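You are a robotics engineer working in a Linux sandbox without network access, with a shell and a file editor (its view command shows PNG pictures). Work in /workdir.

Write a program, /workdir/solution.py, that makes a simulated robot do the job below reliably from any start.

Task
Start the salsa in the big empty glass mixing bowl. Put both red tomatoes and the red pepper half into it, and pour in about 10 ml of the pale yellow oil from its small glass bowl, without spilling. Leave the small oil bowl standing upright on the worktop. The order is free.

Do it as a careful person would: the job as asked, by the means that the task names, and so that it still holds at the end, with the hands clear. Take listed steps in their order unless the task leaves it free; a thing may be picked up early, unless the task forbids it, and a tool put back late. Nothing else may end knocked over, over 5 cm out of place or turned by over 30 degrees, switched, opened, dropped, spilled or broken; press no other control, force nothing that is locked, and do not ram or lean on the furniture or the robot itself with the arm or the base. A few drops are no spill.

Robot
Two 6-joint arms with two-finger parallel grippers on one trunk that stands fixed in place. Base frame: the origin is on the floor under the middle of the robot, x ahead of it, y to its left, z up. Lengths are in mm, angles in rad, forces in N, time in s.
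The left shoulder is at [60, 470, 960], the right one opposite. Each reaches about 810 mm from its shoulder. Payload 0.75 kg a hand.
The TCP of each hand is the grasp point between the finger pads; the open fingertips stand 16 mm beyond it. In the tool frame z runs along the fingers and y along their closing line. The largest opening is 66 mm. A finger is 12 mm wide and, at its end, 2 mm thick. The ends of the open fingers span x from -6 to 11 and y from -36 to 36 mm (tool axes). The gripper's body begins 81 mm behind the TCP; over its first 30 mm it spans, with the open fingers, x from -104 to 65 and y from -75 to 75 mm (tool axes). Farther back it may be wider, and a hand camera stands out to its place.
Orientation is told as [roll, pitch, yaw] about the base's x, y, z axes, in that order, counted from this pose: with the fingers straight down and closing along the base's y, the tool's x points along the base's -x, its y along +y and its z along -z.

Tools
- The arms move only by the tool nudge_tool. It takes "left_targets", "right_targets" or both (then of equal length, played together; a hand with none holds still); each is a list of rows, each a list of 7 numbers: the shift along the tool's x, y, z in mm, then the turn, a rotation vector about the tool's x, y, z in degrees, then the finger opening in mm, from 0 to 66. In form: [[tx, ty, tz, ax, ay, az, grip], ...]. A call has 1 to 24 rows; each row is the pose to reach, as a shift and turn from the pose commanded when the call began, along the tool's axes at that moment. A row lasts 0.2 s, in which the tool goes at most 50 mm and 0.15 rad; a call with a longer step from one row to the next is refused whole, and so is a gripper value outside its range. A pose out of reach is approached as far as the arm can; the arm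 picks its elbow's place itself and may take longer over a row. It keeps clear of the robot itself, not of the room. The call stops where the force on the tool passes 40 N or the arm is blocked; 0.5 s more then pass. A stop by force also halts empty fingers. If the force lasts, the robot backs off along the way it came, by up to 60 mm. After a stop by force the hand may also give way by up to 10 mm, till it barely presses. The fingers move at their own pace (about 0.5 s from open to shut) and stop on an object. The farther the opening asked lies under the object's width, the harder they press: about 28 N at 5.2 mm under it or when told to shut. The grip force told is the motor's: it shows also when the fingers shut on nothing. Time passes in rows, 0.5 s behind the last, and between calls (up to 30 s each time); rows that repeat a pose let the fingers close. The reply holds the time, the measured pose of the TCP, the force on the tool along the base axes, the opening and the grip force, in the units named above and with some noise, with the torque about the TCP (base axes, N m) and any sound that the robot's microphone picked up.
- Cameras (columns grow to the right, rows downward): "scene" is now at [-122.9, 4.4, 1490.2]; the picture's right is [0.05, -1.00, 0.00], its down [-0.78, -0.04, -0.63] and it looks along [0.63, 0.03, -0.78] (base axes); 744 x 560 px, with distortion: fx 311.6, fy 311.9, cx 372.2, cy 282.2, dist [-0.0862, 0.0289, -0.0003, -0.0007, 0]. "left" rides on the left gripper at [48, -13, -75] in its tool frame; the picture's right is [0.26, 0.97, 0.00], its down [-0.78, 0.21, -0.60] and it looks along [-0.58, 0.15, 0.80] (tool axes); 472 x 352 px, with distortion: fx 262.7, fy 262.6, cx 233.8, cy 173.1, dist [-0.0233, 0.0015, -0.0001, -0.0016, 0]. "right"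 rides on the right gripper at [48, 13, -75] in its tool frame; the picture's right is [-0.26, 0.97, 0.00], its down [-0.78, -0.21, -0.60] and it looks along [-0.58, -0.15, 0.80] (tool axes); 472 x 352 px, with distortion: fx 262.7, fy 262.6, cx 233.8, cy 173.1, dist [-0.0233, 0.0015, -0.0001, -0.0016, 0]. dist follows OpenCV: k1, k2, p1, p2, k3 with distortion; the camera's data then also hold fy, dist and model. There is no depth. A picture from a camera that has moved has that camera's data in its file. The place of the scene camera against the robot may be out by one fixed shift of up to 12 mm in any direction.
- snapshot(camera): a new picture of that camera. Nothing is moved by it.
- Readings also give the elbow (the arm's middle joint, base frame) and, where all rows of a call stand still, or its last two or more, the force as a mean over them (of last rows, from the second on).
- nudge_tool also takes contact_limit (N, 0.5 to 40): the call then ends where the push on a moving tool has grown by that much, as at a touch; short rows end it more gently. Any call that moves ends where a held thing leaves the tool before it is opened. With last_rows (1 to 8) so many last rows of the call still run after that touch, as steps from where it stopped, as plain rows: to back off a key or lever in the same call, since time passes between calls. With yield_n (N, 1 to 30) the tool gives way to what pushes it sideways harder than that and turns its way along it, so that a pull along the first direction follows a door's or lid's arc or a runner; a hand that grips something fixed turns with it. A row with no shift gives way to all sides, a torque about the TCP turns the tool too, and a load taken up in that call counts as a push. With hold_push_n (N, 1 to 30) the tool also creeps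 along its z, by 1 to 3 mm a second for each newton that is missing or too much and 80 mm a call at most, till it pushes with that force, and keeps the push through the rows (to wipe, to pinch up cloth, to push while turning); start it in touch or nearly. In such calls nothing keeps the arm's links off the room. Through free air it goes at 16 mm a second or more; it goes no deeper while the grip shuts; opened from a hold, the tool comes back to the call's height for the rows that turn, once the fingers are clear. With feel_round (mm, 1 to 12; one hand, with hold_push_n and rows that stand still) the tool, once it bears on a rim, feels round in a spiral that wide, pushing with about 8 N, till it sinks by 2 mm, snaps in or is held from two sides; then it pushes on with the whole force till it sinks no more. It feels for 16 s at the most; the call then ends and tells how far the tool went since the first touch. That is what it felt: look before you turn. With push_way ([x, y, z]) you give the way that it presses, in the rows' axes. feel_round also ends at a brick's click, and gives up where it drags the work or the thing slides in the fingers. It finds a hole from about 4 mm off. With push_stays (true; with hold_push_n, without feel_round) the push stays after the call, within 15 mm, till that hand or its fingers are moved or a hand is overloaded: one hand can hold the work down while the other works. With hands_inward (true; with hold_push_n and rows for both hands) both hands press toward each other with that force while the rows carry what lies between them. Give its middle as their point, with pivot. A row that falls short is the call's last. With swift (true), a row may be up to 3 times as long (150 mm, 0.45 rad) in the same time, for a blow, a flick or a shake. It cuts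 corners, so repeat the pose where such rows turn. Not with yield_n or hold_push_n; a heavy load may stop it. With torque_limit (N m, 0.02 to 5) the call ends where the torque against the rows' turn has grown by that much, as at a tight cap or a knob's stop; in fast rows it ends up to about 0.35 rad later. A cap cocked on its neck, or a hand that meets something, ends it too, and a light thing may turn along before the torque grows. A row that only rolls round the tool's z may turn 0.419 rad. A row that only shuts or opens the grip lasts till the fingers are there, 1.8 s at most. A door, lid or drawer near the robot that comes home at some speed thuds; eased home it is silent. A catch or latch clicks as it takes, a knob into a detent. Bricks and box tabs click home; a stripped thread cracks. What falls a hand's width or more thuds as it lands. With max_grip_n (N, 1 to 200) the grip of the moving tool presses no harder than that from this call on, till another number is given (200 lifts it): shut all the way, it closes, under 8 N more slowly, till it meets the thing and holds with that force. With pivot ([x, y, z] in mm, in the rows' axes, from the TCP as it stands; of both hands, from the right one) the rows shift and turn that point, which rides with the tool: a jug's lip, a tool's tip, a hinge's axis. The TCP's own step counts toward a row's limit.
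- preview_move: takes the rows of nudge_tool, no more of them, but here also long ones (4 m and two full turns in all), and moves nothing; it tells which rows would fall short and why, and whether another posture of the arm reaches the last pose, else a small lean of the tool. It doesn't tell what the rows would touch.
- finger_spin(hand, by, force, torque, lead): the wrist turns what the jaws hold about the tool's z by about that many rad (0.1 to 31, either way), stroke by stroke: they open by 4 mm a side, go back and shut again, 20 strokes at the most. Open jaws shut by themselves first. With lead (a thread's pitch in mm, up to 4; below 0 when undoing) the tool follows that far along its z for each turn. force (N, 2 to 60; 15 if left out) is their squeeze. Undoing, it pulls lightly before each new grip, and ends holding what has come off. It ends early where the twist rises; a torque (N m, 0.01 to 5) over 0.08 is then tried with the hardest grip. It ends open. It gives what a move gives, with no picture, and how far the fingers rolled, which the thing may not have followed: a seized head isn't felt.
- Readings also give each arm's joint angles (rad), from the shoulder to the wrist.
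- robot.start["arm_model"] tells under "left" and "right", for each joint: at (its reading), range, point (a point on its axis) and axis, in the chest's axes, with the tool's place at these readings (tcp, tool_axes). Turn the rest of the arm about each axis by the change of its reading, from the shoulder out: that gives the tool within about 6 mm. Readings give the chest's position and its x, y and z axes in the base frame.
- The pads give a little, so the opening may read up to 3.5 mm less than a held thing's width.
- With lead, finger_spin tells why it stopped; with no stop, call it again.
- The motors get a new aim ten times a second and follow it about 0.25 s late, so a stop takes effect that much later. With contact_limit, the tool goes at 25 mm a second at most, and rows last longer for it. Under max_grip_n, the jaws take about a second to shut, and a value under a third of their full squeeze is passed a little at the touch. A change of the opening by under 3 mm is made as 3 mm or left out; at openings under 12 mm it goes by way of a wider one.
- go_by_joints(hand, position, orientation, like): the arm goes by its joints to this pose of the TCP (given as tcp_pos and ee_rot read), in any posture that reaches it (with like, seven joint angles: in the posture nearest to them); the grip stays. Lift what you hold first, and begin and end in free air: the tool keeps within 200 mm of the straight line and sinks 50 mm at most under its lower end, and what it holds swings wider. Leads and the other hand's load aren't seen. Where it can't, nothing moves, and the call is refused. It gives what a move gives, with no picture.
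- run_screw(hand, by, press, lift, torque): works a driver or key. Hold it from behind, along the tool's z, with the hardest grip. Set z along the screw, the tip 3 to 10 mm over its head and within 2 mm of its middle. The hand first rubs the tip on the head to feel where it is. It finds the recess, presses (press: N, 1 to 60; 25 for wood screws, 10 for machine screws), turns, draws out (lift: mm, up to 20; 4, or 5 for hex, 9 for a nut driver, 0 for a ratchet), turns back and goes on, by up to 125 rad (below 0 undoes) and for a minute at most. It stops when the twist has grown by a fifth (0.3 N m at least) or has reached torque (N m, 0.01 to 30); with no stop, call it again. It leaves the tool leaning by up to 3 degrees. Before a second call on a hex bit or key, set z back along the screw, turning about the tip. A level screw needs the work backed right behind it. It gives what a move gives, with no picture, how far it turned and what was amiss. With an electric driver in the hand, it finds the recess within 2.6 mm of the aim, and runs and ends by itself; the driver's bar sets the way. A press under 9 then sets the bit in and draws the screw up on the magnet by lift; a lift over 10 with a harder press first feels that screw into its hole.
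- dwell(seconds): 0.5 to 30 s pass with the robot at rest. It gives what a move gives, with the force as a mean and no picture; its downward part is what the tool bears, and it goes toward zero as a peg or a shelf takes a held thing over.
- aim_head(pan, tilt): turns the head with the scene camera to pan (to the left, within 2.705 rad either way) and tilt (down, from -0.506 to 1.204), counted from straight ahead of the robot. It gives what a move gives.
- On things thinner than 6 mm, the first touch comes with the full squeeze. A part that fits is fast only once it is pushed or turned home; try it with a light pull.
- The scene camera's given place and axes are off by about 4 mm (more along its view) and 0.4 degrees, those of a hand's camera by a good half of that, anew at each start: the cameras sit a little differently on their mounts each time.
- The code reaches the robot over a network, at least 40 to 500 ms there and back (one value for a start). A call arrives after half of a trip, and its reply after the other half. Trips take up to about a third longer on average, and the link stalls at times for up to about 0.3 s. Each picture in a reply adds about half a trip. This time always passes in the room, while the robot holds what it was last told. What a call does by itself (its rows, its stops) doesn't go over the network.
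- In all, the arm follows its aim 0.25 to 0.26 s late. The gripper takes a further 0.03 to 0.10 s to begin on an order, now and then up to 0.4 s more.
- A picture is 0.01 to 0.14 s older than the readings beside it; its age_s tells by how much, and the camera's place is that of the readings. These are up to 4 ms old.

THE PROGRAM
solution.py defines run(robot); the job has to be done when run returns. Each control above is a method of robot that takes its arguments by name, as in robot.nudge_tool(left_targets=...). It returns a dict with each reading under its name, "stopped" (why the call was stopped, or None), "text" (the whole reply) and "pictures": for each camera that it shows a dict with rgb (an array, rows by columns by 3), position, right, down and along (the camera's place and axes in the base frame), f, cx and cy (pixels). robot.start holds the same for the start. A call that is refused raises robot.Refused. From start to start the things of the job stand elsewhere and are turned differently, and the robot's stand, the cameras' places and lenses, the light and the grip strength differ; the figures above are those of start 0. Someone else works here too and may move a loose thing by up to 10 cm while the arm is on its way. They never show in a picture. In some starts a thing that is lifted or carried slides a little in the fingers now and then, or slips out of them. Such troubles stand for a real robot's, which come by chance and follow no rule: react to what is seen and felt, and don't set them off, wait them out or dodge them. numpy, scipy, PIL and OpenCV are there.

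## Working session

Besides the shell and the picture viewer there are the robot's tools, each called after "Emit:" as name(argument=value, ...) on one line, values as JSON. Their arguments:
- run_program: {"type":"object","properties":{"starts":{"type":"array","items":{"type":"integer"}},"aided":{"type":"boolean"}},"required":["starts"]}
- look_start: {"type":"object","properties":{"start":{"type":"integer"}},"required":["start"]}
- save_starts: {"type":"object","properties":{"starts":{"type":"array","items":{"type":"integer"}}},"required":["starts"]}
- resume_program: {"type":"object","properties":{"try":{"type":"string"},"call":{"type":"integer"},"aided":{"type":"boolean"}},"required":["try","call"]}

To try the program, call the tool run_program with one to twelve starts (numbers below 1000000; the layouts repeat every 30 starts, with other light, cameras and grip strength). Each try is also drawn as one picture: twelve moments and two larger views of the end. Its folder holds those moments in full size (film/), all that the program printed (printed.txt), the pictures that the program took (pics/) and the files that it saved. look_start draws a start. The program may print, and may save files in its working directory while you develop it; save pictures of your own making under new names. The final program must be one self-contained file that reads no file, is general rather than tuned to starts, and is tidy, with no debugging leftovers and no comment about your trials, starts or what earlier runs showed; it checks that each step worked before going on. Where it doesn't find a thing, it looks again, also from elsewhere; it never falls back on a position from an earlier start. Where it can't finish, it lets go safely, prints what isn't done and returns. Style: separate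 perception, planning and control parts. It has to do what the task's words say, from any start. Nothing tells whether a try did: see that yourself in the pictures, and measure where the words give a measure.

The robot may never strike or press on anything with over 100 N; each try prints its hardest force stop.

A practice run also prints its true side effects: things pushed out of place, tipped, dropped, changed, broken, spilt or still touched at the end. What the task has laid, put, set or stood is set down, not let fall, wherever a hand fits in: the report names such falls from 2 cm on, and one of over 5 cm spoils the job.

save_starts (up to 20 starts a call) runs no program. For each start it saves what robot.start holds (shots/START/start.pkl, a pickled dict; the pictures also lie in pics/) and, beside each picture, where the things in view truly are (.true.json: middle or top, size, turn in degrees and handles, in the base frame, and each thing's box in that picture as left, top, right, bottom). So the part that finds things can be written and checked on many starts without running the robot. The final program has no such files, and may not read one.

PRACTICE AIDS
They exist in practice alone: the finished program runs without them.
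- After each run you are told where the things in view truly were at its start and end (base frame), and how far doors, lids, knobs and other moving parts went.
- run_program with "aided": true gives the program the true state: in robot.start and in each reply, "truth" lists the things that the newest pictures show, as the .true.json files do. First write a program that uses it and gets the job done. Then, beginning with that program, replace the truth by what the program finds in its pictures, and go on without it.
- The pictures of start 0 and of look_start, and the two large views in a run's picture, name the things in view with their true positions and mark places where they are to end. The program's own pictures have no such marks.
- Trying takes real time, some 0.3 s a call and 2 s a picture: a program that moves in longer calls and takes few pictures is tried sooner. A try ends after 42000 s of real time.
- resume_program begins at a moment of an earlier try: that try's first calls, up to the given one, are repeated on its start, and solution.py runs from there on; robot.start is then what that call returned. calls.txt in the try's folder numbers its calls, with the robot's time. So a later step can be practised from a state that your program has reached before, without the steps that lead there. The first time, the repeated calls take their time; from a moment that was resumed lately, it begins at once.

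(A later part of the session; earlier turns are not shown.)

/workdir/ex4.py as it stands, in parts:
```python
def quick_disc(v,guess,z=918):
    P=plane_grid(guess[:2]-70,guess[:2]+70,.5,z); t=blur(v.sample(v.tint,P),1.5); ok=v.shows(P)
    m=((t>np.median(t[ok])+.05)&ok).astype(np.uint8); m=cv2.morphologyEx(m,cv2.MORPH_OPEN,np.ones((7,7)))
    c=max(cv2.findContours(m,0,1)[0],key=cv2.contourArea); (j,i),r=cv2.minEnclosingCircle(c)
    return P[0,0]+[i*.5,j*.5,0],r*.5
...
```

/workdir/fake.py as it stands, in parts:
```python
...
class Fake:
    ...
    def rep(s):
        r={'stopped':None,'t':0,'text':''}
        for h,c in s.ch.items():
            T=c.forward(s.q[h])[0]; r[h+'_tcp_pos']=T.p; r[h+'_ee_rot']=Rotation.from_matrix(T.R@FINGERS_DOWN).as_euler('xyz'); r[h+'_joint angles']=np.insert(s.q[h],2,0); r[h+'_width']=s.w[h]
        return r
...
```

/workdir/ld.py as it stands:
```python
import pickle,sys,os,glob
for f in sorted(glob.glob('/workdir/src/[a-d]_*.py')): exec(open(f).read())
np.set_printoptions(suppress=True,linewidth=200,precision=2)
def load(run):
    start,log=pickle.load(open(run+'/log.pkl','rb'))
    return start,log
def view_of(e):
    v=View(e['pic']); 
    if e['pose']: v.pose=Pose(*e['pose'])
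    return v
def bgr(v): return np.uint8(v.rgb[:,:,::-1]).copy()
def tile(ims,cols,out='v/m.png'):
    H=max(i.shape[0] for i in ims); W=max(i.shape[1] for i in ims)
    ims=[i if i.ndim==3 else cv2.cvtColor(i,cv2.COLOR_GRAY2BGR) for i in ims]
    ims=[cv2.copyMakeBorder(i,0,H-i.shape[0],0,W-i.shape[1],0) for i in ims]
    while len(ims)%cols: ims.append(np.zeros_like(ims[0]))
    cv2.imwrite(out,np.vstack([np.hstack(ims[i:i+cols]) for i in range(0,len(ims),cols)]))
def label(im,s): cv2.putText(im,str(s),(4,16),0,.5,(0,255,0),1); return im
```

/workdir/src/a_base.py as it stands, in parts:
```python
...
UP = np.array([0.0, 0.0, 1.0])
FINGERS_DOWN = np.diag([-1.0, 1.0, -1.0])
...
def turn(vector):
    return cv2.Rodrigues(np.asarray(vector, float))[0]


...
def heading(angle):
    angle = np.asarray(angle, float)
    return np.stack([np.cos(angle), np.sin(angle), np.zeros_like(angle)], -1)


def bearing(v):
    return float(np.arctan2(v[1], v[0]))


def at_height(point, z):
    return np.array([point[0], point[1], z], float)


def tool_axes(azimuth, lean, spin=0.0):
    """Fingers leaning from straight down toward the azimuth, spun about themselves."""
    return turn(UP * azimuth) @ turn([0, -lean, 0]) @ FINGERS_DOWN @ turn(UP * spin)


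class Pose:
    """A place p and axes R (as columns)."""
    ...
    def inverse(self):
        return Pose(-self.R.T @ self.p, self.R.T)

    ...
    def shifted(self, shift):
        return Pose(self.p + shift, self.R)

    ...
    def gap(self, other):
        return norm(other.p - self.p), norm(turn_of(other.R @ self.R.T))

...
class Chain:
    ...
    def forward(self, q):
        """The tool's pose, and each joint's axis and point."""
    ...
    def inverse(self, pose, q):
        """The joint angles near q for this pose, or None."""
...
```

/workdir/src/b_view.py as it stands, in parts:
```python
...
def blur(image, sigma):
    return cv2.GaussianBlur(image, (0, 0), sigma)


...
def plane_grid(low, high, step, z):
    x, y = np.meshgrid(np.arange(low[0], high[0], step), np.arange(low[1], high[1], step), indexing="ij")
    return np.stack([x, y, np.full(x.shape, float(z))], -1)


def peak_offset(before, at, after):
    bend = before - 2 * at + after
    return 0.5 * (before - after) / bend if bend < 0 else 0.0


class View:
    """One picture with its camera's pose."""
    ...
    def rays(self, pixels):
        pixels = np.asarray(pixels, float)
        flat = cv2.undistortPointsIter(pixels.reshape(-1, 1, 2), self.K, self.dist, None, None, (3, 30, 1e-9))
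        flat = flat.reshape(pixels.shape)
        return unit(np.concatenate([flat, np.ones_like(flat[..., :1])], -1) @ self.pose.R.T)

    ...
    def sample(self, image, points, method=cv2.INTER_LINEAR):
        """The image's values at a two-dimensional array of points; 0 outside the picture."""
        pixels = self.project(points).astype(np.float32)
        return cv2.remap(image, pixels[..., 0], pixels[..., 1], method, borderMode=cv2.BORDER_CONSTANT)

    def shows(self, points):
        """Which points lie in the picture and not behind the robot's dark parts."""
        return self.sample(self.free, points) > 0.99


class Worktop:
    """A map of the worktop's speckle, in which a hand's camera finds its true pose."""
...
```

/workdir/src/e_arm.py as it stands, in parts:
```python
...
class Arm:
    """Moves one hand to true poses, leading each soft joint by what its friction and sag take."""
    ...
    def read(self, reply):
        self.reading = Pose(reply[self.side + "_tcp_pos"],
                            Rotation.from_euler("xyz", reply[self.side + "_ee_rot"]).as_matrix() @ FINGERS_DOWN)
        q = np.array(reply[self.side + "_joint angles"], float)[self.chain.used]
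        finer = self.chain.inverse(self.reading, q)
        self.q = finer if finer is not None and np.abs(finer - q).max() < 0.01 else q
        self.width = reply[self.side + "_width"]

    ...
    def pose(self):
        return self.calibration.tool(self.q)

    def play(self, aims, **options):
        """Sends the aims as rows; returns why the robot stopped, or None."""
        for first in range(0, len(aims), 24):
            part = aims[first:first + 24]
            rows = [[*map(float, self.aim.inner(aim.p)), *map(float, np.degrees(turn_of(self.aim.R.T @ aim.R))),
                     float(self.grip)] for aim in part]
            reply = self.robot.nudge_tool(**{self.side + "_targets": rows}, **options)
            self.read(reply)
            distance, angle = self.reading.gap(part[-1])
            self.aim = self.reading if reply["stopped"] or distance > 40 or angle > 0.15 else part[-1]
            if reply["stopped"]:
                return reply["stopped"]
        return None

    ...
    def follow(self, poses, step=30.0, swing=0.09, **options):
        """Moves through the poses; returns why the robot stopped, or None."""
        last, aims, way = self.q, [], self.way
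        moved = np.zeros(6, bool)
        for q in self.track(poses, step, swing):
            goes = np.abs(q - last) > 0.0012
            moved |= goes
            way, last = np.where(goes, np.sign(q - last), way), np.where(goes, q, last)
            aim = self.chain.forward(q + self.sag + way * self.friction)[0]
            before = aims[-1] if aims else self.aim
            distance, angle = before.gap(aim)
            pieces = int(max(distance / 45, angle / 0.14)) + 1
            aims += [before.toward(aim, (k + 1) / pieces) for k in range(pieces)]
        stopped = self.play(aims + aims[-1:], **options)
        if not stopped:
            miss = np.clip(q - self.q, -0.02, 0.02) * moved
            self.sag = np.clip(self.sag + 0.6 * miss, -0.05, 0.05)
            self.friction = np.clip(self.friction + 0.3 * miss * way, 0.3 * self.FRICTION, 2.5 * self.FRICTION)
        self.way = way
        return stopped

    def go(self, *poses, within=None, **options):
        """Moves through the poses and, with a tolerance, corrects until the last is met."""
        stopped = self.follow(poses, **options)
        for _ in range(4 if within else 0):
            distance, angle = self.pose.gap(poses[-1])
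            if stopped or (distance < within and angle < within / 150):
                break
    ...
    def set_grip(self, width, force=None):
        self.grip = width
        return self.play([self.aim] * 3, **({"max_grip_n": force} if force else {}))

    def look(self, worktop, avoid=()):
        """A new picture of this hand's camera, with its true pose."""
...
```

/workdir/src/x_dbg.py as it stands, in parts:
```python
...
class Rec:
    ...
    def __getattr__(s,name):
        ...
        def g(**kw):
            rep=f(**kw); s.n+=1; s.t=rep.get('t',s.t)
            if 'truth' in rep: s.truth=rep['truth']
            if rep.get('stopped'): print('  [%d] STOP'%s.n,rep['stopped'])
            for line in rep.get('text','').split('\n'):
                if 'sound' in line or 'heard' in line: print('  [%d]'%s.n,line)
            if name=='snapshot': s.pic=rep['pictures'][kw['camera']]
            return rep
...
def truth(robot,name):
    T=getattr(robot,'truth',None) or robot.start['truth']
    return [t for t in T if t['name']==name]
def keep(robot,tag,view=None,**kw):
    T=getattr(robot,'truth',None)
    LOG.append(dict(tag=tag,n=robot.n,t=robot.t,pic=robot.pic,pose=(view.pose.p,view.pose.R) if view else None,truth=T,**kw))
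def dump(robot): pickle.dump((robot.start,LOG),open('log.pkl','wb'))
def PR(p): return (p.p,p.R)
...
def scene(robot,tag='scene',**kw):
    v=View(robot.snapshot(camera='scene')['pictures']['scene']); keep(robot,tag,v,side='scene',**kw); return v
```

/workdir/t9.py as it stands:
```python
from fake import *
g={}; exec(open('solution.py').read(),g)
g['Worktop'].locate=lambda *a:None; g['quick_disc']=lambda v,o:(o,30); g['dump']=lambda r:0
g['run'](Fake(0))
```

Emit:
run_program(starts=[0], aided=true)

```text
start 0: the program ran to its end; ended at 144 s after 103 calls; force stops 0; side effects: none; picture: runs/008_start0/film.png
truly, at the start (base frame, mm): tomato middle [459.0, 216.0, 923.0]; glass mixing bowl middle [402.0, 9.0, 949.0], turned -164.0 degrees; tomato middle [545.0, 285.0, 921.0]; red pepper half middle [361.0, -213.0, 916.0], turned -127.0 degrees; oil bowl middle [492.0, -301.0, 919.0], turned -16.0 degrees; speckled worktop top [740.0, 0.0, 900.0], turned -90.0 degrees; teaspoon middle [460.0, 700.0, 907.0], turned -82.0 degrees; pastry brush middle [540.0, 720.0, 906.0], turned -75.0 degrees
truly, at the end (base frame, mm): tomato middle [459.0, 216.0, 923.0]; glass mixing bowl middle [402.0, 9.0, 949.0], turned -164.0 degrees; tomato middle [545.0, 285.0, 921.0]; red pepper half middle [361.0, -213.0, 916.0], turned -127.0 degrees; oil bowl middle [507.0, -306.0, 919.0], turned -27.0 degrees; speckled worktop top [740.0, 0.0, 900.0], turned -90.0 degrees; pepper bowl middle [687.0, -158.0, 937.0], turned -90.0 degrees; stock cube middle [679.0, -95.0, 923.0], turned -90.0 degrees; paprika bowl middle [746.0, -93.0, 937.0], turned -90.0 degrees; chopping board middle [748.0, -50.0, 909.0], turned -78.0 degrees; salt bowl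 middle [827.0, -123.0, 937.0], turned -90.0 degrees; yellow pepper half middle [757.0, -1.0, 933.0], turned -162.0 degrees; kitchen scale middle [540.0, -720.0, 909.0], turned -86.0 degrees; green pepper half middle [817.0, -45.0, 936.0], turned -148.0 degrees; spring onion middle [747.0, 30.0, 922.0], turned -152.0 degrees; spring onion middle [731.0, 67.0, 923.0], turned -162.0 degrees
truly, parts that move: top pan unit pan drawer slides from 0 (shut) to 475 (open) mm: 0 at the start, 0 to 0 on the way, 0 at the end
[ 0.02 -0.01 -0.03] cpu 0.24
[{'name': 'oil bowl', 'centre': [497.0, -306.0, 919.0], 'size': [87.0, 87.0, 38.0], 'yaw': -24.0, 'tilt': 0, 'foot_top_z': [900.0, 938.0]}]
[72] look tiltw38 right False upd [-0.1 -0.4  0.3] [ 0.02  0.01 -0.04] cpu 0.15
[74] go right [ 339.06   16.79 1053.29] calls 2 err [ 1.11 -0.59  0.5 ] [ 0.26 -0.15 -0.02] w 0.0 
[75] look tilt41 right False upd [-0.77 -0.73  0.21] [-0.04  0.   -0.01] cpu 0.14
[76] look side41 left True upd [ 0.06 -0.05 -0.42] [ 0.02 -0.01 -0.01] cpu 0.30
[{'name': 'oil bowl', 'centre': [497.0, -306.0, 919.0], 'size': [87.0, 87.0, 38.0], 'yaw': -24.0, 'tilt': 0, 'foot_top_z': [900.0, 938.0]}]
[78] look tiltw41 right False upd [-0.1   0.21 -0.5 ] [-0.06  0.03  0.05] cpu 0.14
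[79] go right [ 331.08   25.22 1041.77] calls 1 err [-1.19 -0.23 -0.85] [-0.42 -0.18 -0.05] w 0.0 
[80] look back right False upd [-0.43 -0.65 -0.07] [-0.04  0.05  0.07] cpu 0.20
[81] look side left True upd [ 0.02 -0.07 -0.26] [ 0.02  0.01 -0.01] cpu 0.26
[83] go right [ 446.38 -302.64 1057.23] calls 2 err [-2.6   1.75  3.78] [ 0.95 -0.33  0.27] w 0.0 
[84] look lift2 right True upd [-0.26 -0.86  0.03] [ 0.04  0.08 -0.05] cpu 0.52
[86] go right [ 446.38 -302.64  952.23] calls 2 err [ 0.59 -1.86 -0.22] [ 0.22  0.08 -0.26] w 0.0 
[89] go right [ 446.38 -302.64  937.23] calls 3 err [-0.28 -0.68  0.05] [ 0.04 -0.1  -0.22] w 0.0 
[90] look down right True upd [-0.57 -1.21  0.31] [-0.1   0.03 -0.02] cpu 0.24
[92] go right [ 435.27 -303.45  980.83] calls 1 err [-1.38  0.16 -1.4 ] [0.01 0.48 0.27] w 22.0 
[94] go right [ 488.3  -299.43 1068.  ] calls 1 err [ 0.35 -0.74  1.09] [-0.26 -0.04 -0.32] w 66.0 
[95] look after right True upd [ 0.21 -0.46  0.46] [ 0.03  0.09 -0.1 ] cpu 0.55
disc [ 503.72 -303.86  918.  ] 32.61092758178711
[96] go right [ 480.44 -312.97  988.  ] calls 1 err [ 1.21 -0.15  0.14] [-0.2   0.4  -0.45] w 66.0 
[97] look after right True upd [ 0.03 -0.84  0.18] [0.06 0.12 0.  ] cpu 0.31
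disc [ 503.35 -304.45  918.  ] 32.61210632324219
[98] go right [ 494.04 -308.1   973.  ] calls 1 err [-0.07  0.47  0.32] [ 0.03 -0.56  0.26] w 66.0 
[99] look after right True upd [-0.46  0.54 -0.61] [ 0.01  0.06 -0.03] cpu 0.32
disc [ 503.7 -304.7  918. ] 32.306941986083984
[100] go left [ 279.7   171.61 1115.  ] calls 1 err [-4.97  4.93  7.41] [9.1  5.9  0.33] w 66.0 
[101] go left [ 344.93   83.04 1090.  ] calls 1 err [-2.57 11.36 -4.28] [8.12 5.36 0.24] w 66.0 
[102] look puddle left True upd [-2.71  3.23  3.75] [-0.48  0.14 -0.02] cpu 0.64
```

```bash
cd /workdir; cut -c1-170 runs/008_start0/printed.txt | sed -n 12,40p; grep "go left" runs/008_start0/printed.txt; cat > show.py <<'E'
from ld import *
import re
# show.py run scale cols regex
start,log=load(sys.argv[1]); sc=float(sys.argv[2])
tile([label(cv2.resize(e['pic']['rgb'][:,:,::-1].copy(),None,fx=sc,fy=sc,interpolation=cv2.INTER_CUBIC if sc>1 else cv2.INTER_AREA),f"{e['n']} {e['tag']}") for e in log if re.search(sys.argv[4],f"{e['n']} {e['tag']}")],int(sys.argv[3]))
E
python3 show.py runs/008_start0 1 3 'pre|at$|closed|lift$|tilt0|side22'
```

```text
[16] go right [ 434.82 -303.34  981.54] calls 1 err [-0.04 -0.93  1.46] [-0.25 -0.2  -0.16] w 21.8 
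[17] look pre right True upd [-0.73  0.09 -0.75] [-0.1  -0.17 -0.07] cpu 0.35
[19] go right [ 445.92 -302.53  937.94] calls 2 err [-0.66  0.01 -1.19] [0.01 0.07 0.1 ] w 21.8 
[20] look at right True upd [-0.08 -0.71 -0.43] [-0.09  0.06  0.  ] cpu 0.23
width 3.2
[22] look closed right True upd [-0.93 -1.09  0.48] [-0.12  0.01  0.  ] cpu 0.20
[{'name': 'oil bowl', 'centre': [491.0, -307.0, 920.0], 'size': [87.0, 87.0, 38.0], 'yaw': -27.0, 'tilt': 4, 'foot_top_z': [898.0, 943.0]}]
  [23] STOP stopped in row 7 (right hand): the held thing left the tool; the commanded pose is now the measured one
[23] go right [ 446.38 -302.64  967.23] calls 1 err [ 0.69 -0.78  0.08] [-0.1   0.3   0.19] w 0.0 stopped in row 7 (right hand): the held thing left the tool; the command
[24] look lift right True upd [-0.36 -0.91 -0.34] [0.   0.02 0.01] cpu 0.31
[{'name': 'oil bowl', 'centre': [497.0, -306.0, 919.0], 'size': [87.0, 87.0, 38.0], 'yaw': -24.0, 'tilt': 0, 'foot_top_z': [900.0, 938.0]}]
[25] go right [ 446.38 -302.64 1057.23] calls 1 err [-0.6  -1.15  2.23] [-0.39 -0.21  0.25] w 0.0 
[26] look lift2 right True upd [ 0.09 -0.75 -0.33] [0.02 0.07 0.03] cpu 0.42
[{'name': 'oil bowl', 'centre': [497.0, -306.0, 919.0], 'size': [87.0, 87.0, 38.0], 'yaw': -24.0, 'tilt': 0, 'foot_top_z': [900.0, 938.0]}]
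[28] go right [ 317.91   10.63 1059.23] calls 2 err [ 2.46  1.61 -3.38] [-0.61 -0.7  -0.44] w 0.0 
[29] look tilt0 right False upd [-0.18 -1.03 -0.56] [-0.05  0.02 -0.01] cpu 0.26
[30] go right [ 329.8    26.58 1058.09] calls 1 err [-2.81  0.11  0.02] [-0.42 -0.12 -0.1 ] w 0.0 
[31] look tilt9 right False upd [-0.33 -0.78  0.  ] [-0.03  0.04  0.  ] cpu 0.30
[34] go right [ 331.08   25.22 1041.77] calls 3 err [-1.36  0.44  0.12] [0.05 0.03 0.07] w 0.0 
[35] look tilt right False upd [-0.32 -0.86 -0.13] [-0.04  0.02  0.01] cpu 0.18
[{'name': 'oil bowl', 'centre': [497.0, -306.0, 919.0], 'size': [87.0, 87.0, 38.0], 'yaw': -24.0, 'tilt': 0, 'foot_top_z': [900.0, 938.0]}]
[36] go left [ 279.7   171.61 1115.  ] calls 1 err [ 1.26 -1.32  0.3 ] [ 0.56 -0.19  0.15] w 66.0 
[37] look side left True upd [-1.52 -1.88  0.9 ] [-0.4   0.18  0.02] cpu 0.76
[38] go left [ 321.21  115.24 1030.  ] calls 1 err [-6.51 10.8  18.58] [4.63 4.1  0.41] w 66.0 
[39] look side left True upd [ 5.6  -5.16 -1.24] [-0.17 -0.48  0.09] cpu 0.24
[41] go right [ 332.19   24.06 1036.48] calls 2 err [ 0.63 -1.06  0.47] [ 0.04 -0.12  0.07] w 0.0 
[42] look tilt22 right False upd [-0.81 -0.92 -0.29] [-0.03  0.02 -0.04] cpu 0.19
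[43] look side22 left True upd [ 2.65 -1.04 -1.37] [ 0.17 -0.27  0.05] cpu 0.31
[{'name': 'oil bowl', 'centre': [497.0, -306.0, 919.0], 'size': [87.0, 87.0, 38.0], 'yaw': -24.0, 'tilt': 0, 'foot_top_z': [900.0, 938.0]}]
[36] go left [ 279.7   171.61 1115.  ] calls 1 err [ 1.26 -1.32  0.3 ] [ 0.56 -0.19  0.15] w 66.0 
[38] go left [ 321.21  115.24 1030.  ] calls 1 err [-6.51 10.8  18.58] [4.63 4.1  0.41] w 66.0 
[100] go left [ 279.7   171.61 1115.  ] calls 1 err [-4.97  4.93  7.41] [9.1  5.9  0.33] w 66.0 
[101] go left [ 344.93   83.04 1090.  ] calls 1 err [-2.57 11.36 -4.28] [8.12 5.36 0.24] w 66.0 
```

View /workdir/v/m.png

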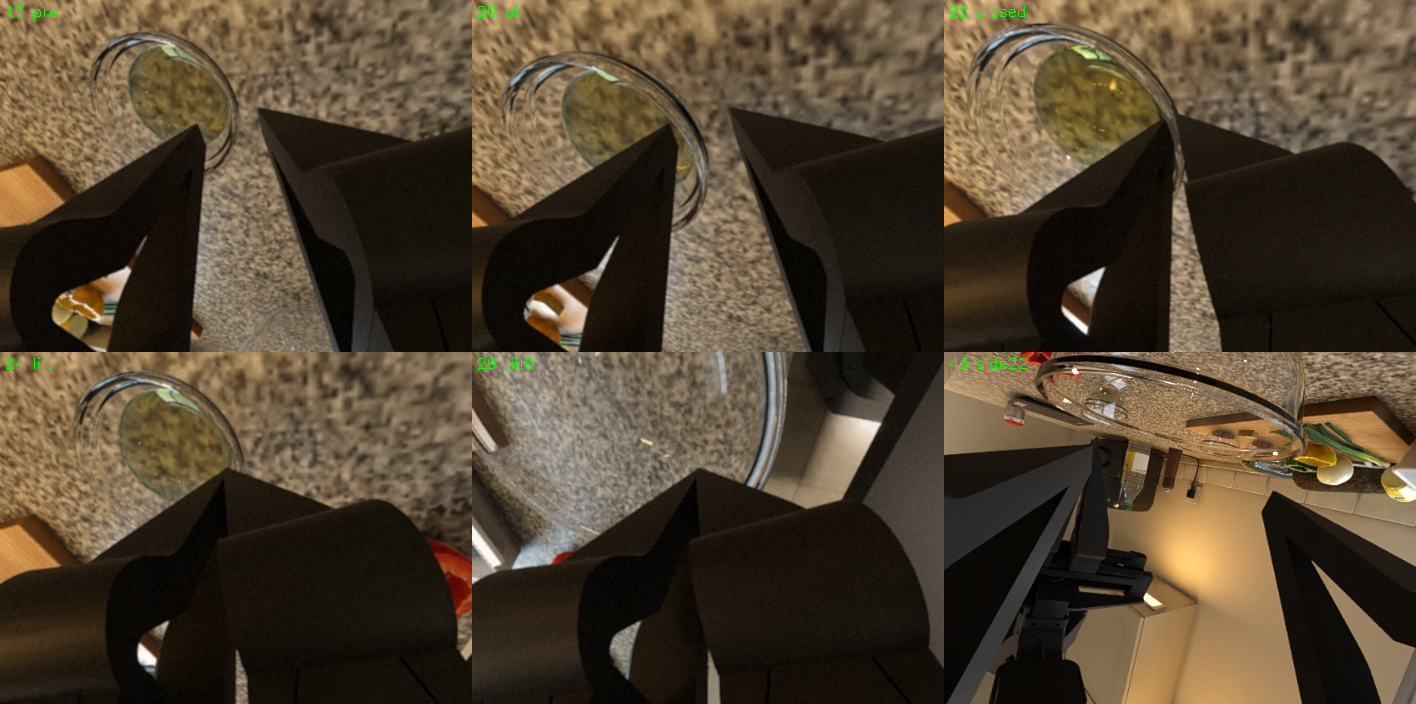

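```bash
cd /workdir; python3 - <<'E'
s=open('src/e_arm.py').read()
s=s.replace("""            distance, angle = self.reading.gap(part[-1])
            self.aim = self.reading if reply["stopped"] or distance > 40 or angle > 0.15 else part[-1]
""","""            self.aim = self.reading if reply["stopped"] else part[-1]
""")
s=s.replace("""        if not stopped:
            miss = np.clip(q - self.q, -0.02, 0.02) * moved
            self.sag = np.clip(self.sag + 0.6 * miss, -0.05, 0.05)
            self.friction = np.clip(self.friction + 0.3 * miss * way, 0.3 * self.FRICTION, 2.5 * self.FRICTION)
        self.way = way
""","""        self.way = way
        if not stopped:
            miss = np.clip(q - self.q, -0.02, 0.02) * moved
            self.sag = np.clip(self.sag + 0.6 * miss, self.SAG - 0.03, self.SAG + 0.03)
            self.friction = np.clip(self.friction + 0.3 * miss * way, 0.3 * self.FRICTION, 2.5 * self.FRICTION)
            if np.abs(q - self.q).max() > 0.035:
                # More than friction explains: the robot has cut the command short, so take it from the readings.
                self.aim = self.chain.forward(self.q + self.sag + way * self.friction)[0]
""")
open('src/e_arm.py','w').write(s)
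s=open('src/x_dbg.py').read()
s=s.replace("""            if name=='snapshot'""","""            if name=='nudge_tool':
                s.rep=rep
                for line in rep['text'].split('\\n'):
                    if not line.startswith(('t:','left_','right_','chest','head','left joints','right joints')): print('  [%d] TEXT'%s.n,line)
            if name=='snapshot'""")
open('src/x_dbg.py','w').write(s)
E
sed -n 1,5p ex4.py > exq.py
cat > ex5.py <<'E'
def run(robot):
    robot=Rec(robot)
    R=Arm(robot,'right')
    robot.aim_head(pan=0.,tilt=0.75)
    W=Worktop(scene(robot))
    look(R,W)
    oil=np.array(truth(robot,'oil bowl')[0]['centre'])
    az=bearing(oil-R.chain.shoulder)
    for d,h,spin in [(0,150,0),(-25,70,.5),(-25,70,1.2)]:
        go(R,Pose(oil+heading(az)*d+[0,0,h],tool_axes(az,0,spin)),within=3) if 0 else R.go(Pose(oil+heading(az)*d+[0,0,h],tool_axes(az,0,-spin))); v=R.look(W); oil,r=quick_disc(v,oil)
    R.set_grip(22)
    def tr(): t=truth(robot,'oil bowl')[0]; return np.array(t['centre']),t['yaw'],t['tilt']
    for alpha,depth,du,gam in [(.3,14,0,0),(.3,14,.1,0),(.3,14,.2,0),(.3,14,.3,0),(.3,10,0,0),(.3,7,0,0),(.45,14,0,0),(.45,10,0,0),(.15,10,0,0),(.3,18,0,0),(.45,18,0,0),(.3,12,0,.3)]:
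        u=heading(az+np.pi-.3+du)
        z=-np.cos(alpha)*UP-np.sin(alpha)*u; y=np.cos(alpha)*u-np.sin(alpha)*UP
        def grasp():
            tip=at_height(oil,938)+42*u+z*depth; Rg=turn(y*-gam)@np.column_stack([np.cross(y,z),y,z])
            return Pose(tip-Rg@[2,0,16],Rg)
        G=grasp(); R.go(G.shifted(-z*35),within=2); v=R.look(W)
        P=plane_grid(oil[:2]-70,oil[:2]+70,.5,918); t=blur(v.sample(v.tint,P),1.5); ok=v.shows(P)
        oil,r=quick_disc(v,oil)
        G=grasp(); R.go(G,within=1.2,step=8); v=R.look(W); keep(robot,'at',v,tool=PR(R.pose),oil=oil); a=tr()
        R.set_grip(0); w=R.width; ff=robot.rep['right_finger_force']; v=R.look(W); keep(robot,'closed',v,tool=PR(R.pose)); b=tr(); G=R.pose
        s=R.go(G.shifted([0,0,15]),step=8); v=R.look(W); keep(robot,'lift',v,tool=PR(R.pose)); c=tr(); lift=R.pose.p-G.p
        B=np.column_stack([np.cross(u,-UP),u,UP])
        print('a %.2f d %d g %.1f r %.1f relaz %.0f w %.1f/%.1f F %.0f | closed'%(alpha,depth,gam,r,np.degrees(bearing(u))-a[1],w,R.width,ff),(b[0]-a[0])@B,b[1]-a[1],b[2],'| lift',(c[0]-lift-a[0])@B,c[1]-a[1],c[2],s or '')
        R.go(G,step=5,within=1.5); R.set_grip(22); R.go(G.shifted(-z*35),step=15); v=R.look(W); oil,r=quick_disc(v,oil); d=tr(); print('      released',(d[0]-a[0])@B,d[1]-a[1])
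    dump(robot)
E
cat src/a_base.py src/b_view.py src/e_arm.py src/x_dbg.py exq.py ex5.py > solution.py; sed -i 's/Fake(0)/Fake(int(sys.argv[1]))/' t9.py; python3 t9.py 8 | tail -3
```

```text
  [16] TEXT 
  [17] TEXT 
  [19] TEXT Traceback (most recent call last):
  File "/workdir/t9.py", line 4, in <module>
    g['run'](Fake(int(sys.argv[1])))
    ~~~~~~~~^^^^^^^^^^^^^^^^^^^^^^^^
  File "<string>", line 499, in run
KeyError: 'right_finger_force'
```

Emit:
run_program(starts=[8], aided=true)

```text
start 8: the program ran to its end; ended at 257 s after 186 calls; force stops 0; side effects: none; picture: runs/009_start8/film.png
truly, at the start (base frame, mm): tomato middle [399.0, 215.0, 923.0]; glass mixing bowl middle [407.0, 55.0, 949.0], turned 90.0 degrees; tomato middle [461.0, 306.0, 921.0]; red pepper half middle [418.0, -155.0, 916.0], turned -61.0 degrees; oil bowl middle [413.0, -314.0, 919.0], turned 74.0 degrees; speckled worktop top [690.0, 0.0, 900.0], turned -90.0 degrees; teaspoon middle [410.0, 700.0, 907.0], turned -82.0 degrees; pastry brush middle [490.0, 720.0, 906.0], turned -75.0 degrees; kitchen scale middle [490.0, -720.0, 909.0], turned -86.0 degrees; kitchen scale tare button middle [408.0, -781.0, 919.0], slid to -0.0 (shut 0.0, open 2.0)
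truly, at the end (base frame, mm): tomato middle [399.0, 215.0, 923.0]; glass mixing bowl middle [407.0, 55.0, 949.0], turned 90.0 degrees; tomato middle [461.0, 306.0, 921.0]; red pepper half middle [418.0, -155.0, 916.0], turned -61.0 degrees; oil bowl middle [408.0, -318.0, 919.0], turned 43.0 degrees; speckled worktop top [690.0, 0.0, 900.0], turned -90.0 degrees; pepper bowl middle [637.0, -158.0, 937.0], turned -90.0 degrees; teaspoon middle [410.0, 700.0, 907.0], turned -82.0 degrees; stock cube middle [629.0, -94.0, 923.0], turned -90.0 degrees; pastry brush middle [490.0, 720.0, 906.0], turned -75.0 degrees; paprika bowl middle [696.0, -93.0, 937.0], turned -90.0 degrees; kitchen scale middle [490.0, -720.0, 909.0], turned -86.0 degrees; chopping board middle [698.0, -50.0, 909.0], turned -78.0 degrees
truly, parts that move: kitchen scale tare button slides from 0 (shut) to 2 (open) mm: -0 at the start, -0 to -0 on the way, -0 at the end; top pan unit pan drawer slides from 0 (shut) to 475 (open) mm: 0 at the start, 0 to 0 on the way, 0 at the end
[3] look  right True upd [ 7.6  -1.42 -1.82] [ 1.32 -1.84 -5.41] cpu 0.83
a 0.30 d 14 g 0.0 r 33.0 relaz -247 w 3.1/3.1 F 33 | closed [0.64 3.1  0.  ] -2.0 1 | lift [ 1.75  3.03 -0.45] -2.0 1 
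      released [0.64 3.1  0.  ] -2.0
a 0.30 d 14 g 0.0 r 32.7 relaz -240 w 2.3/2.0 F 33 | closed [1.52 2.38 0.  ] -3.0 2 | lift [ 1.72  2.22 -1.26] -3.0 1 
      released [0. 0. 0.] -3.0
a 0.30 d 14 g 0.0 r 32.7 relaz -231 w 3.1/3.1 F 33 | closed [0.33 2.21 0.  ] -2.0 1 | lift [ 0.68  2.63 -0.74] -2.0 1 
      released [-0.93  2.85  0.  ] -2.0
a 0.30 d 14 g 0.0 r 32.7 relaz -223 w 3.1/2.7 F 33 | closed [2.85 3.45 1.  ] -5.0 3 | lift [ 2.89  3.85 -1.09] -5.0 3 
      released [1.02 2.64 0.  ] -5.0
a 0.30 d 10 g 0.0 r 33.0 relaz -235 w 2.7/2.3 F 33 | closed [-0.23  1.99  0.  ] 0.0 0 | lift [-0.17  3.14 -1.16] 0.0 2 
      released [-0.23  1.99  0.  ] 0.0
a 0.30 d 7 g 0.0 r 33.2 relaz -235 w 2.7/2.7 F 33 | closed [-0.35  2.98  1.  ] -1.0 3 | lift [-0.06  4.08 -2.53] -1.0 2 
      released [-0.12  0.99  0.  ] -1.0
a 0.45 d 14 g 0.0 r 31.1 relaz -234 w 3.1/3.1 F 33 | closed [ 1.34 -2.86  5.  ] -3.0 7 | lift [ 1.42 -2.33  4.58] -3.0 7 
      released [-0.3  -6.08  0.  ] -3.0
a 0.45 d 10 g 0.0 r 32.7 relaz -231 w 3.1/3.1 F 33 | closed [-0.23  1.99  2.  ] 1.0 7 | lift [0.16 1.69 1.76] 1.0 7 
      released [ 0.23 -1.99  0.  ] 0.0
a 0.15 d 10 g 0.0 r 32.9 relaz -231 w 4.3/3.1 F 32 | closed [0.76 2.1  0.  ] -1.0 1 | lift [ 1.31  5.05 -6.99] 0.0 10 
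      released [-1.23  1.87  0.  ] 0.0
a 0.30 d 18 g 0.0 r 32.7 relaz -231 w 3.1/3.1 F 33 | closed [0.64 3.1  0.  ] -1.0 0 | lift [ 0.97  2.73 -1.21] -2.0 1 
      released [-0.35  2.98  0.  ] -1.0
a 0.45 d 18 g 0.0 r 30.9 relaz -230 w 3.1/3.1 F 33 | closed [ 4.44 -3.51  5.  ] -6.0 9 | lift [ 4.58 -2.97  4.59] -7.0 8 
      released [ 0.81 -6.95  0.  ] -6.0
a 0.30 d 12 g 0.3 r 32.7 relaz -224 w 2.7/2.7 F 33 | closed [4.62 3.56 1.  ] -8.0 3 | lift [ 5.27  3.45 -0.31] -8.0 3 
      released [2.52 4.32 0.  ] -8.0
```

```bash
cd /workdir; cat > t10.py <<'E'
from ld import *
ims=[]
for h in ('right','left'):
    acc=0
    for s in (0,8,13):
        st=pickle.load(open(f'shots/{s}/start.pkl','rb')); im=st['pictures'][h]['rgb'][:,:,::-1]
        ims.append(label(cv2.resize(np.uint8(255*(im[60:220,90:380]/255.)**.6),None,fx=2.4,fy=2.4,interpolation=cv2.INTER_CUBIC),f'{h} {s}'))
tile([ims[i] for i in (0,3,1,4,2,5)],2)
E
python3 t10.py
```

```text
(no output)
```

View /workdir/v/m.png

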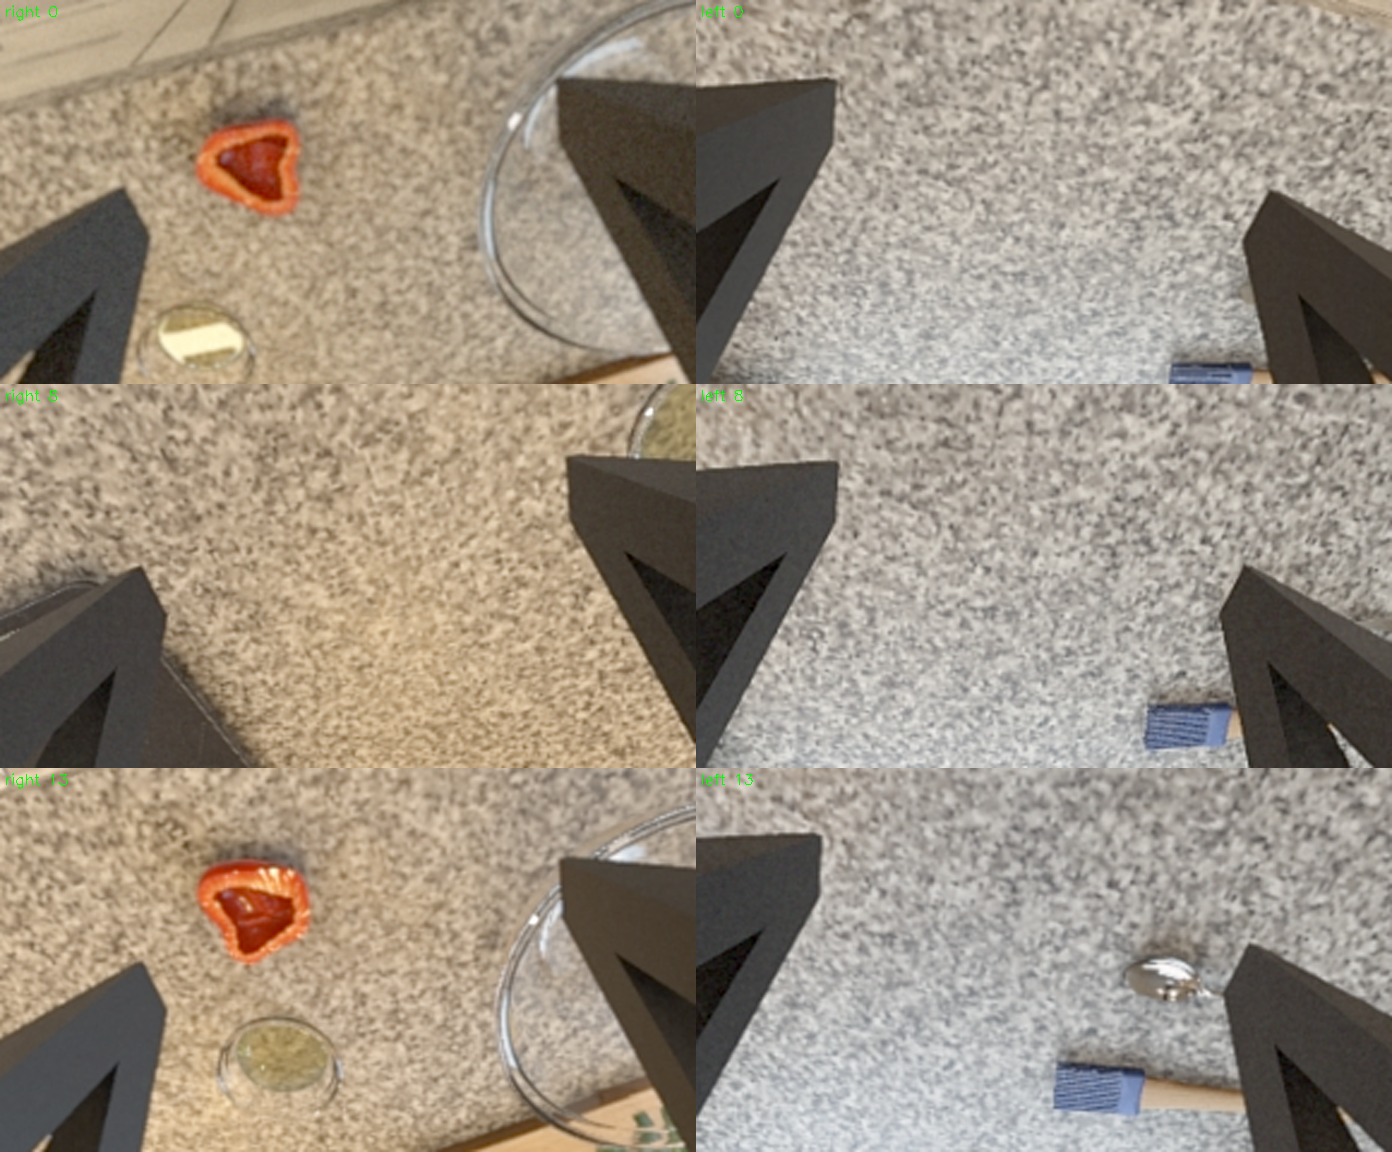

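```bash
cd /workdir; cat > t11.py <<'E'
from ld import *
def mount_of(st,h):
    t=Pose(st[h+'_tcp_pos'],Rotation.from_euler('xyz',st[h+'_ee_rot']).as_matrix()@FINGERS_DOWN); return t.inverse()@View(st['pictures'][h]).pose
S=[pickle.load(open(f'shots/{s}/start.pkl','rb')) for s in range(30)]
for h in ('right','left'):
    m=[mount_of(st,h) for st in S]; print(h,np.mean([a.p for a in m],0),np.std([a.p for a in m],0),[st[h+'_width'] for st in S[:5]],np.mean([a.R for a in m],0).T.ravel().round(4))
M=Pose(np.mean([mount_of(st,'right').p for st in S],0),mount_of(S[13],'right').R)
v=View(S[13]['pictures']['right']); v.pose=M
px=np.array([[[90,171.7],[149.2,141.7],[158.8,160],[149.2,220]],[[380,100.8],[324.2,96.7],[325,121.7],[380,215]]])-.3
def offs(v,px):
    out=[]
    dark=np.clip((np.log(np.percentile(v.rgb.mean(2),85)*.5+8)-v.grey)/.5+.5,0,1).astype(np.float32)
    for poly in px:
        c=np.round(poly[1:3].mean(0)).astype(int); H=28;Sx=16
        big=np.zeros(((2*H+1)*8,)*2,np.uint8); cv2.fillPoly(big,[np.round((poly-c+H+.5)*8-.5).astype(np.int32)],255)
        t=cv2.resize(big,None,fx=1/8,fy=1/8,interpolation=cv2.INTER_AREA).astype(np.float32)/255
        f=cv2.matchTemplate(dark[c[1]-H-Sx:c[1]+H+Sx+1,c[0]-H-Sx:c[0]+H+Sx+1],t,cv2.TM_CCOEFF_NORMED)
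        a,b=np.unravel_index(f[1:-1,1:-1].argmax(),(2*Sx-1,2*Sx-1)); a+=1;b+=1
        out.append([b+peak_offset(*f[a,b-1:b+2])-Sx,a+peak_offset(*f[a-1:a+2,b])-Sx,f[a,b]])
    return np.array(out)
O=[]
for st in S:
    o=offs(View(st['pictures']['right']),px); O.append(o)
O=np.array(O); print(O.reshape(30,6)[:14]); good=O[:,:,2]>.85
mean=np.array([O[good[:,k],k,:2].mean(0) for k in range(2)]); print(mean,[O[good[:,k],k,:2].std(0) for k in range(2)],good.sum(0))
px=px+mean[:,None]; d=v.rays(px)
for k,s in enumerate((-1,1)):
    for i in range(4):
        r=d[k,i]; t=(16-M.p[2])/r[2] if i in(1,2) else (s*(42 if i==0 else 37)-M.p[1])/r[1]
        print(s,i,M.p+t*r)
E
python3 t11.py
```

```text
right [ 47.72  12.64 -75.62] [0.54 0.57 0.15] [66.0, 66.1, 66.1, 66.1, 66.0] [-0.26  0.97  0.   -0.78 -0.21 -0.6  -0.58 -0.15  0.8 ]
left [ 47.69 -12.67 -75.02] [0.56 0.55 0.16] [66.0, 66.1, 66.1, 66.1, 66.0] [ 0.26  0.97  0.   -0.78  0.21 -0.6  -0.58  0.15  0.8 ]
[[ -7.19  -4.45   0.97  -3.07  -4.93   0.97]
 [-11.57  -9.67   0.95  -4.79 -11.86   0.97]
 [ -2.84  -8.9    0.99  -6.81  -8.12   0.98]
 [ -1.11  -3.46   0.95 -10.95  -0.3    0.92]
 [ -0.13 -10.97   0.97  -4.08 -10.63   0.98]
 [ -4.73  -7.19   0.98  -9.43  -6.13   0.99]
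 [  2.18 -12.12   0.98   1.18 -11.68   0.99]
 [ -6.57 -10.89   0.75 -12.95  -2.2    0.99]
 [  0.1   -7.25   0.9    1.07  -7.76   0.97]
 [ -3.62  -6.29   0.98 -10.2   -3.99   0.99]
 [ -2.46  -2.75   0.97  -1.84  -2.18   0.97]
 [ -0.69 -11.19   0.97  -5.96  -9.34   0.99]
 [ -3.91   0.47   0.99  -7.64   3.15   0.99]
 [  0.28  -1.57   0.97  -1.44   0.18   0.97]]
[[-1.98 -5.36]
 [-5.67 -4.15]] [array([3.27, 4.41]), array([4.1 , 5.25])] [26 30]
-1 0 [ 14.87 -42.   -10.5 ]
-1 1 [  8.17 -33.19  16.  ]
-1 2 [ -0.68 -33.16  16.  ]
-1 3 [-12.63 -37.    -6.03]
1 0 [14.46 42.   -8.86]
1 1 [ 8.67 33.43 16.  ]
1 2 [-1.13 33.01 16.  ]
1 3 [-11.8   37.   -24.13]
```

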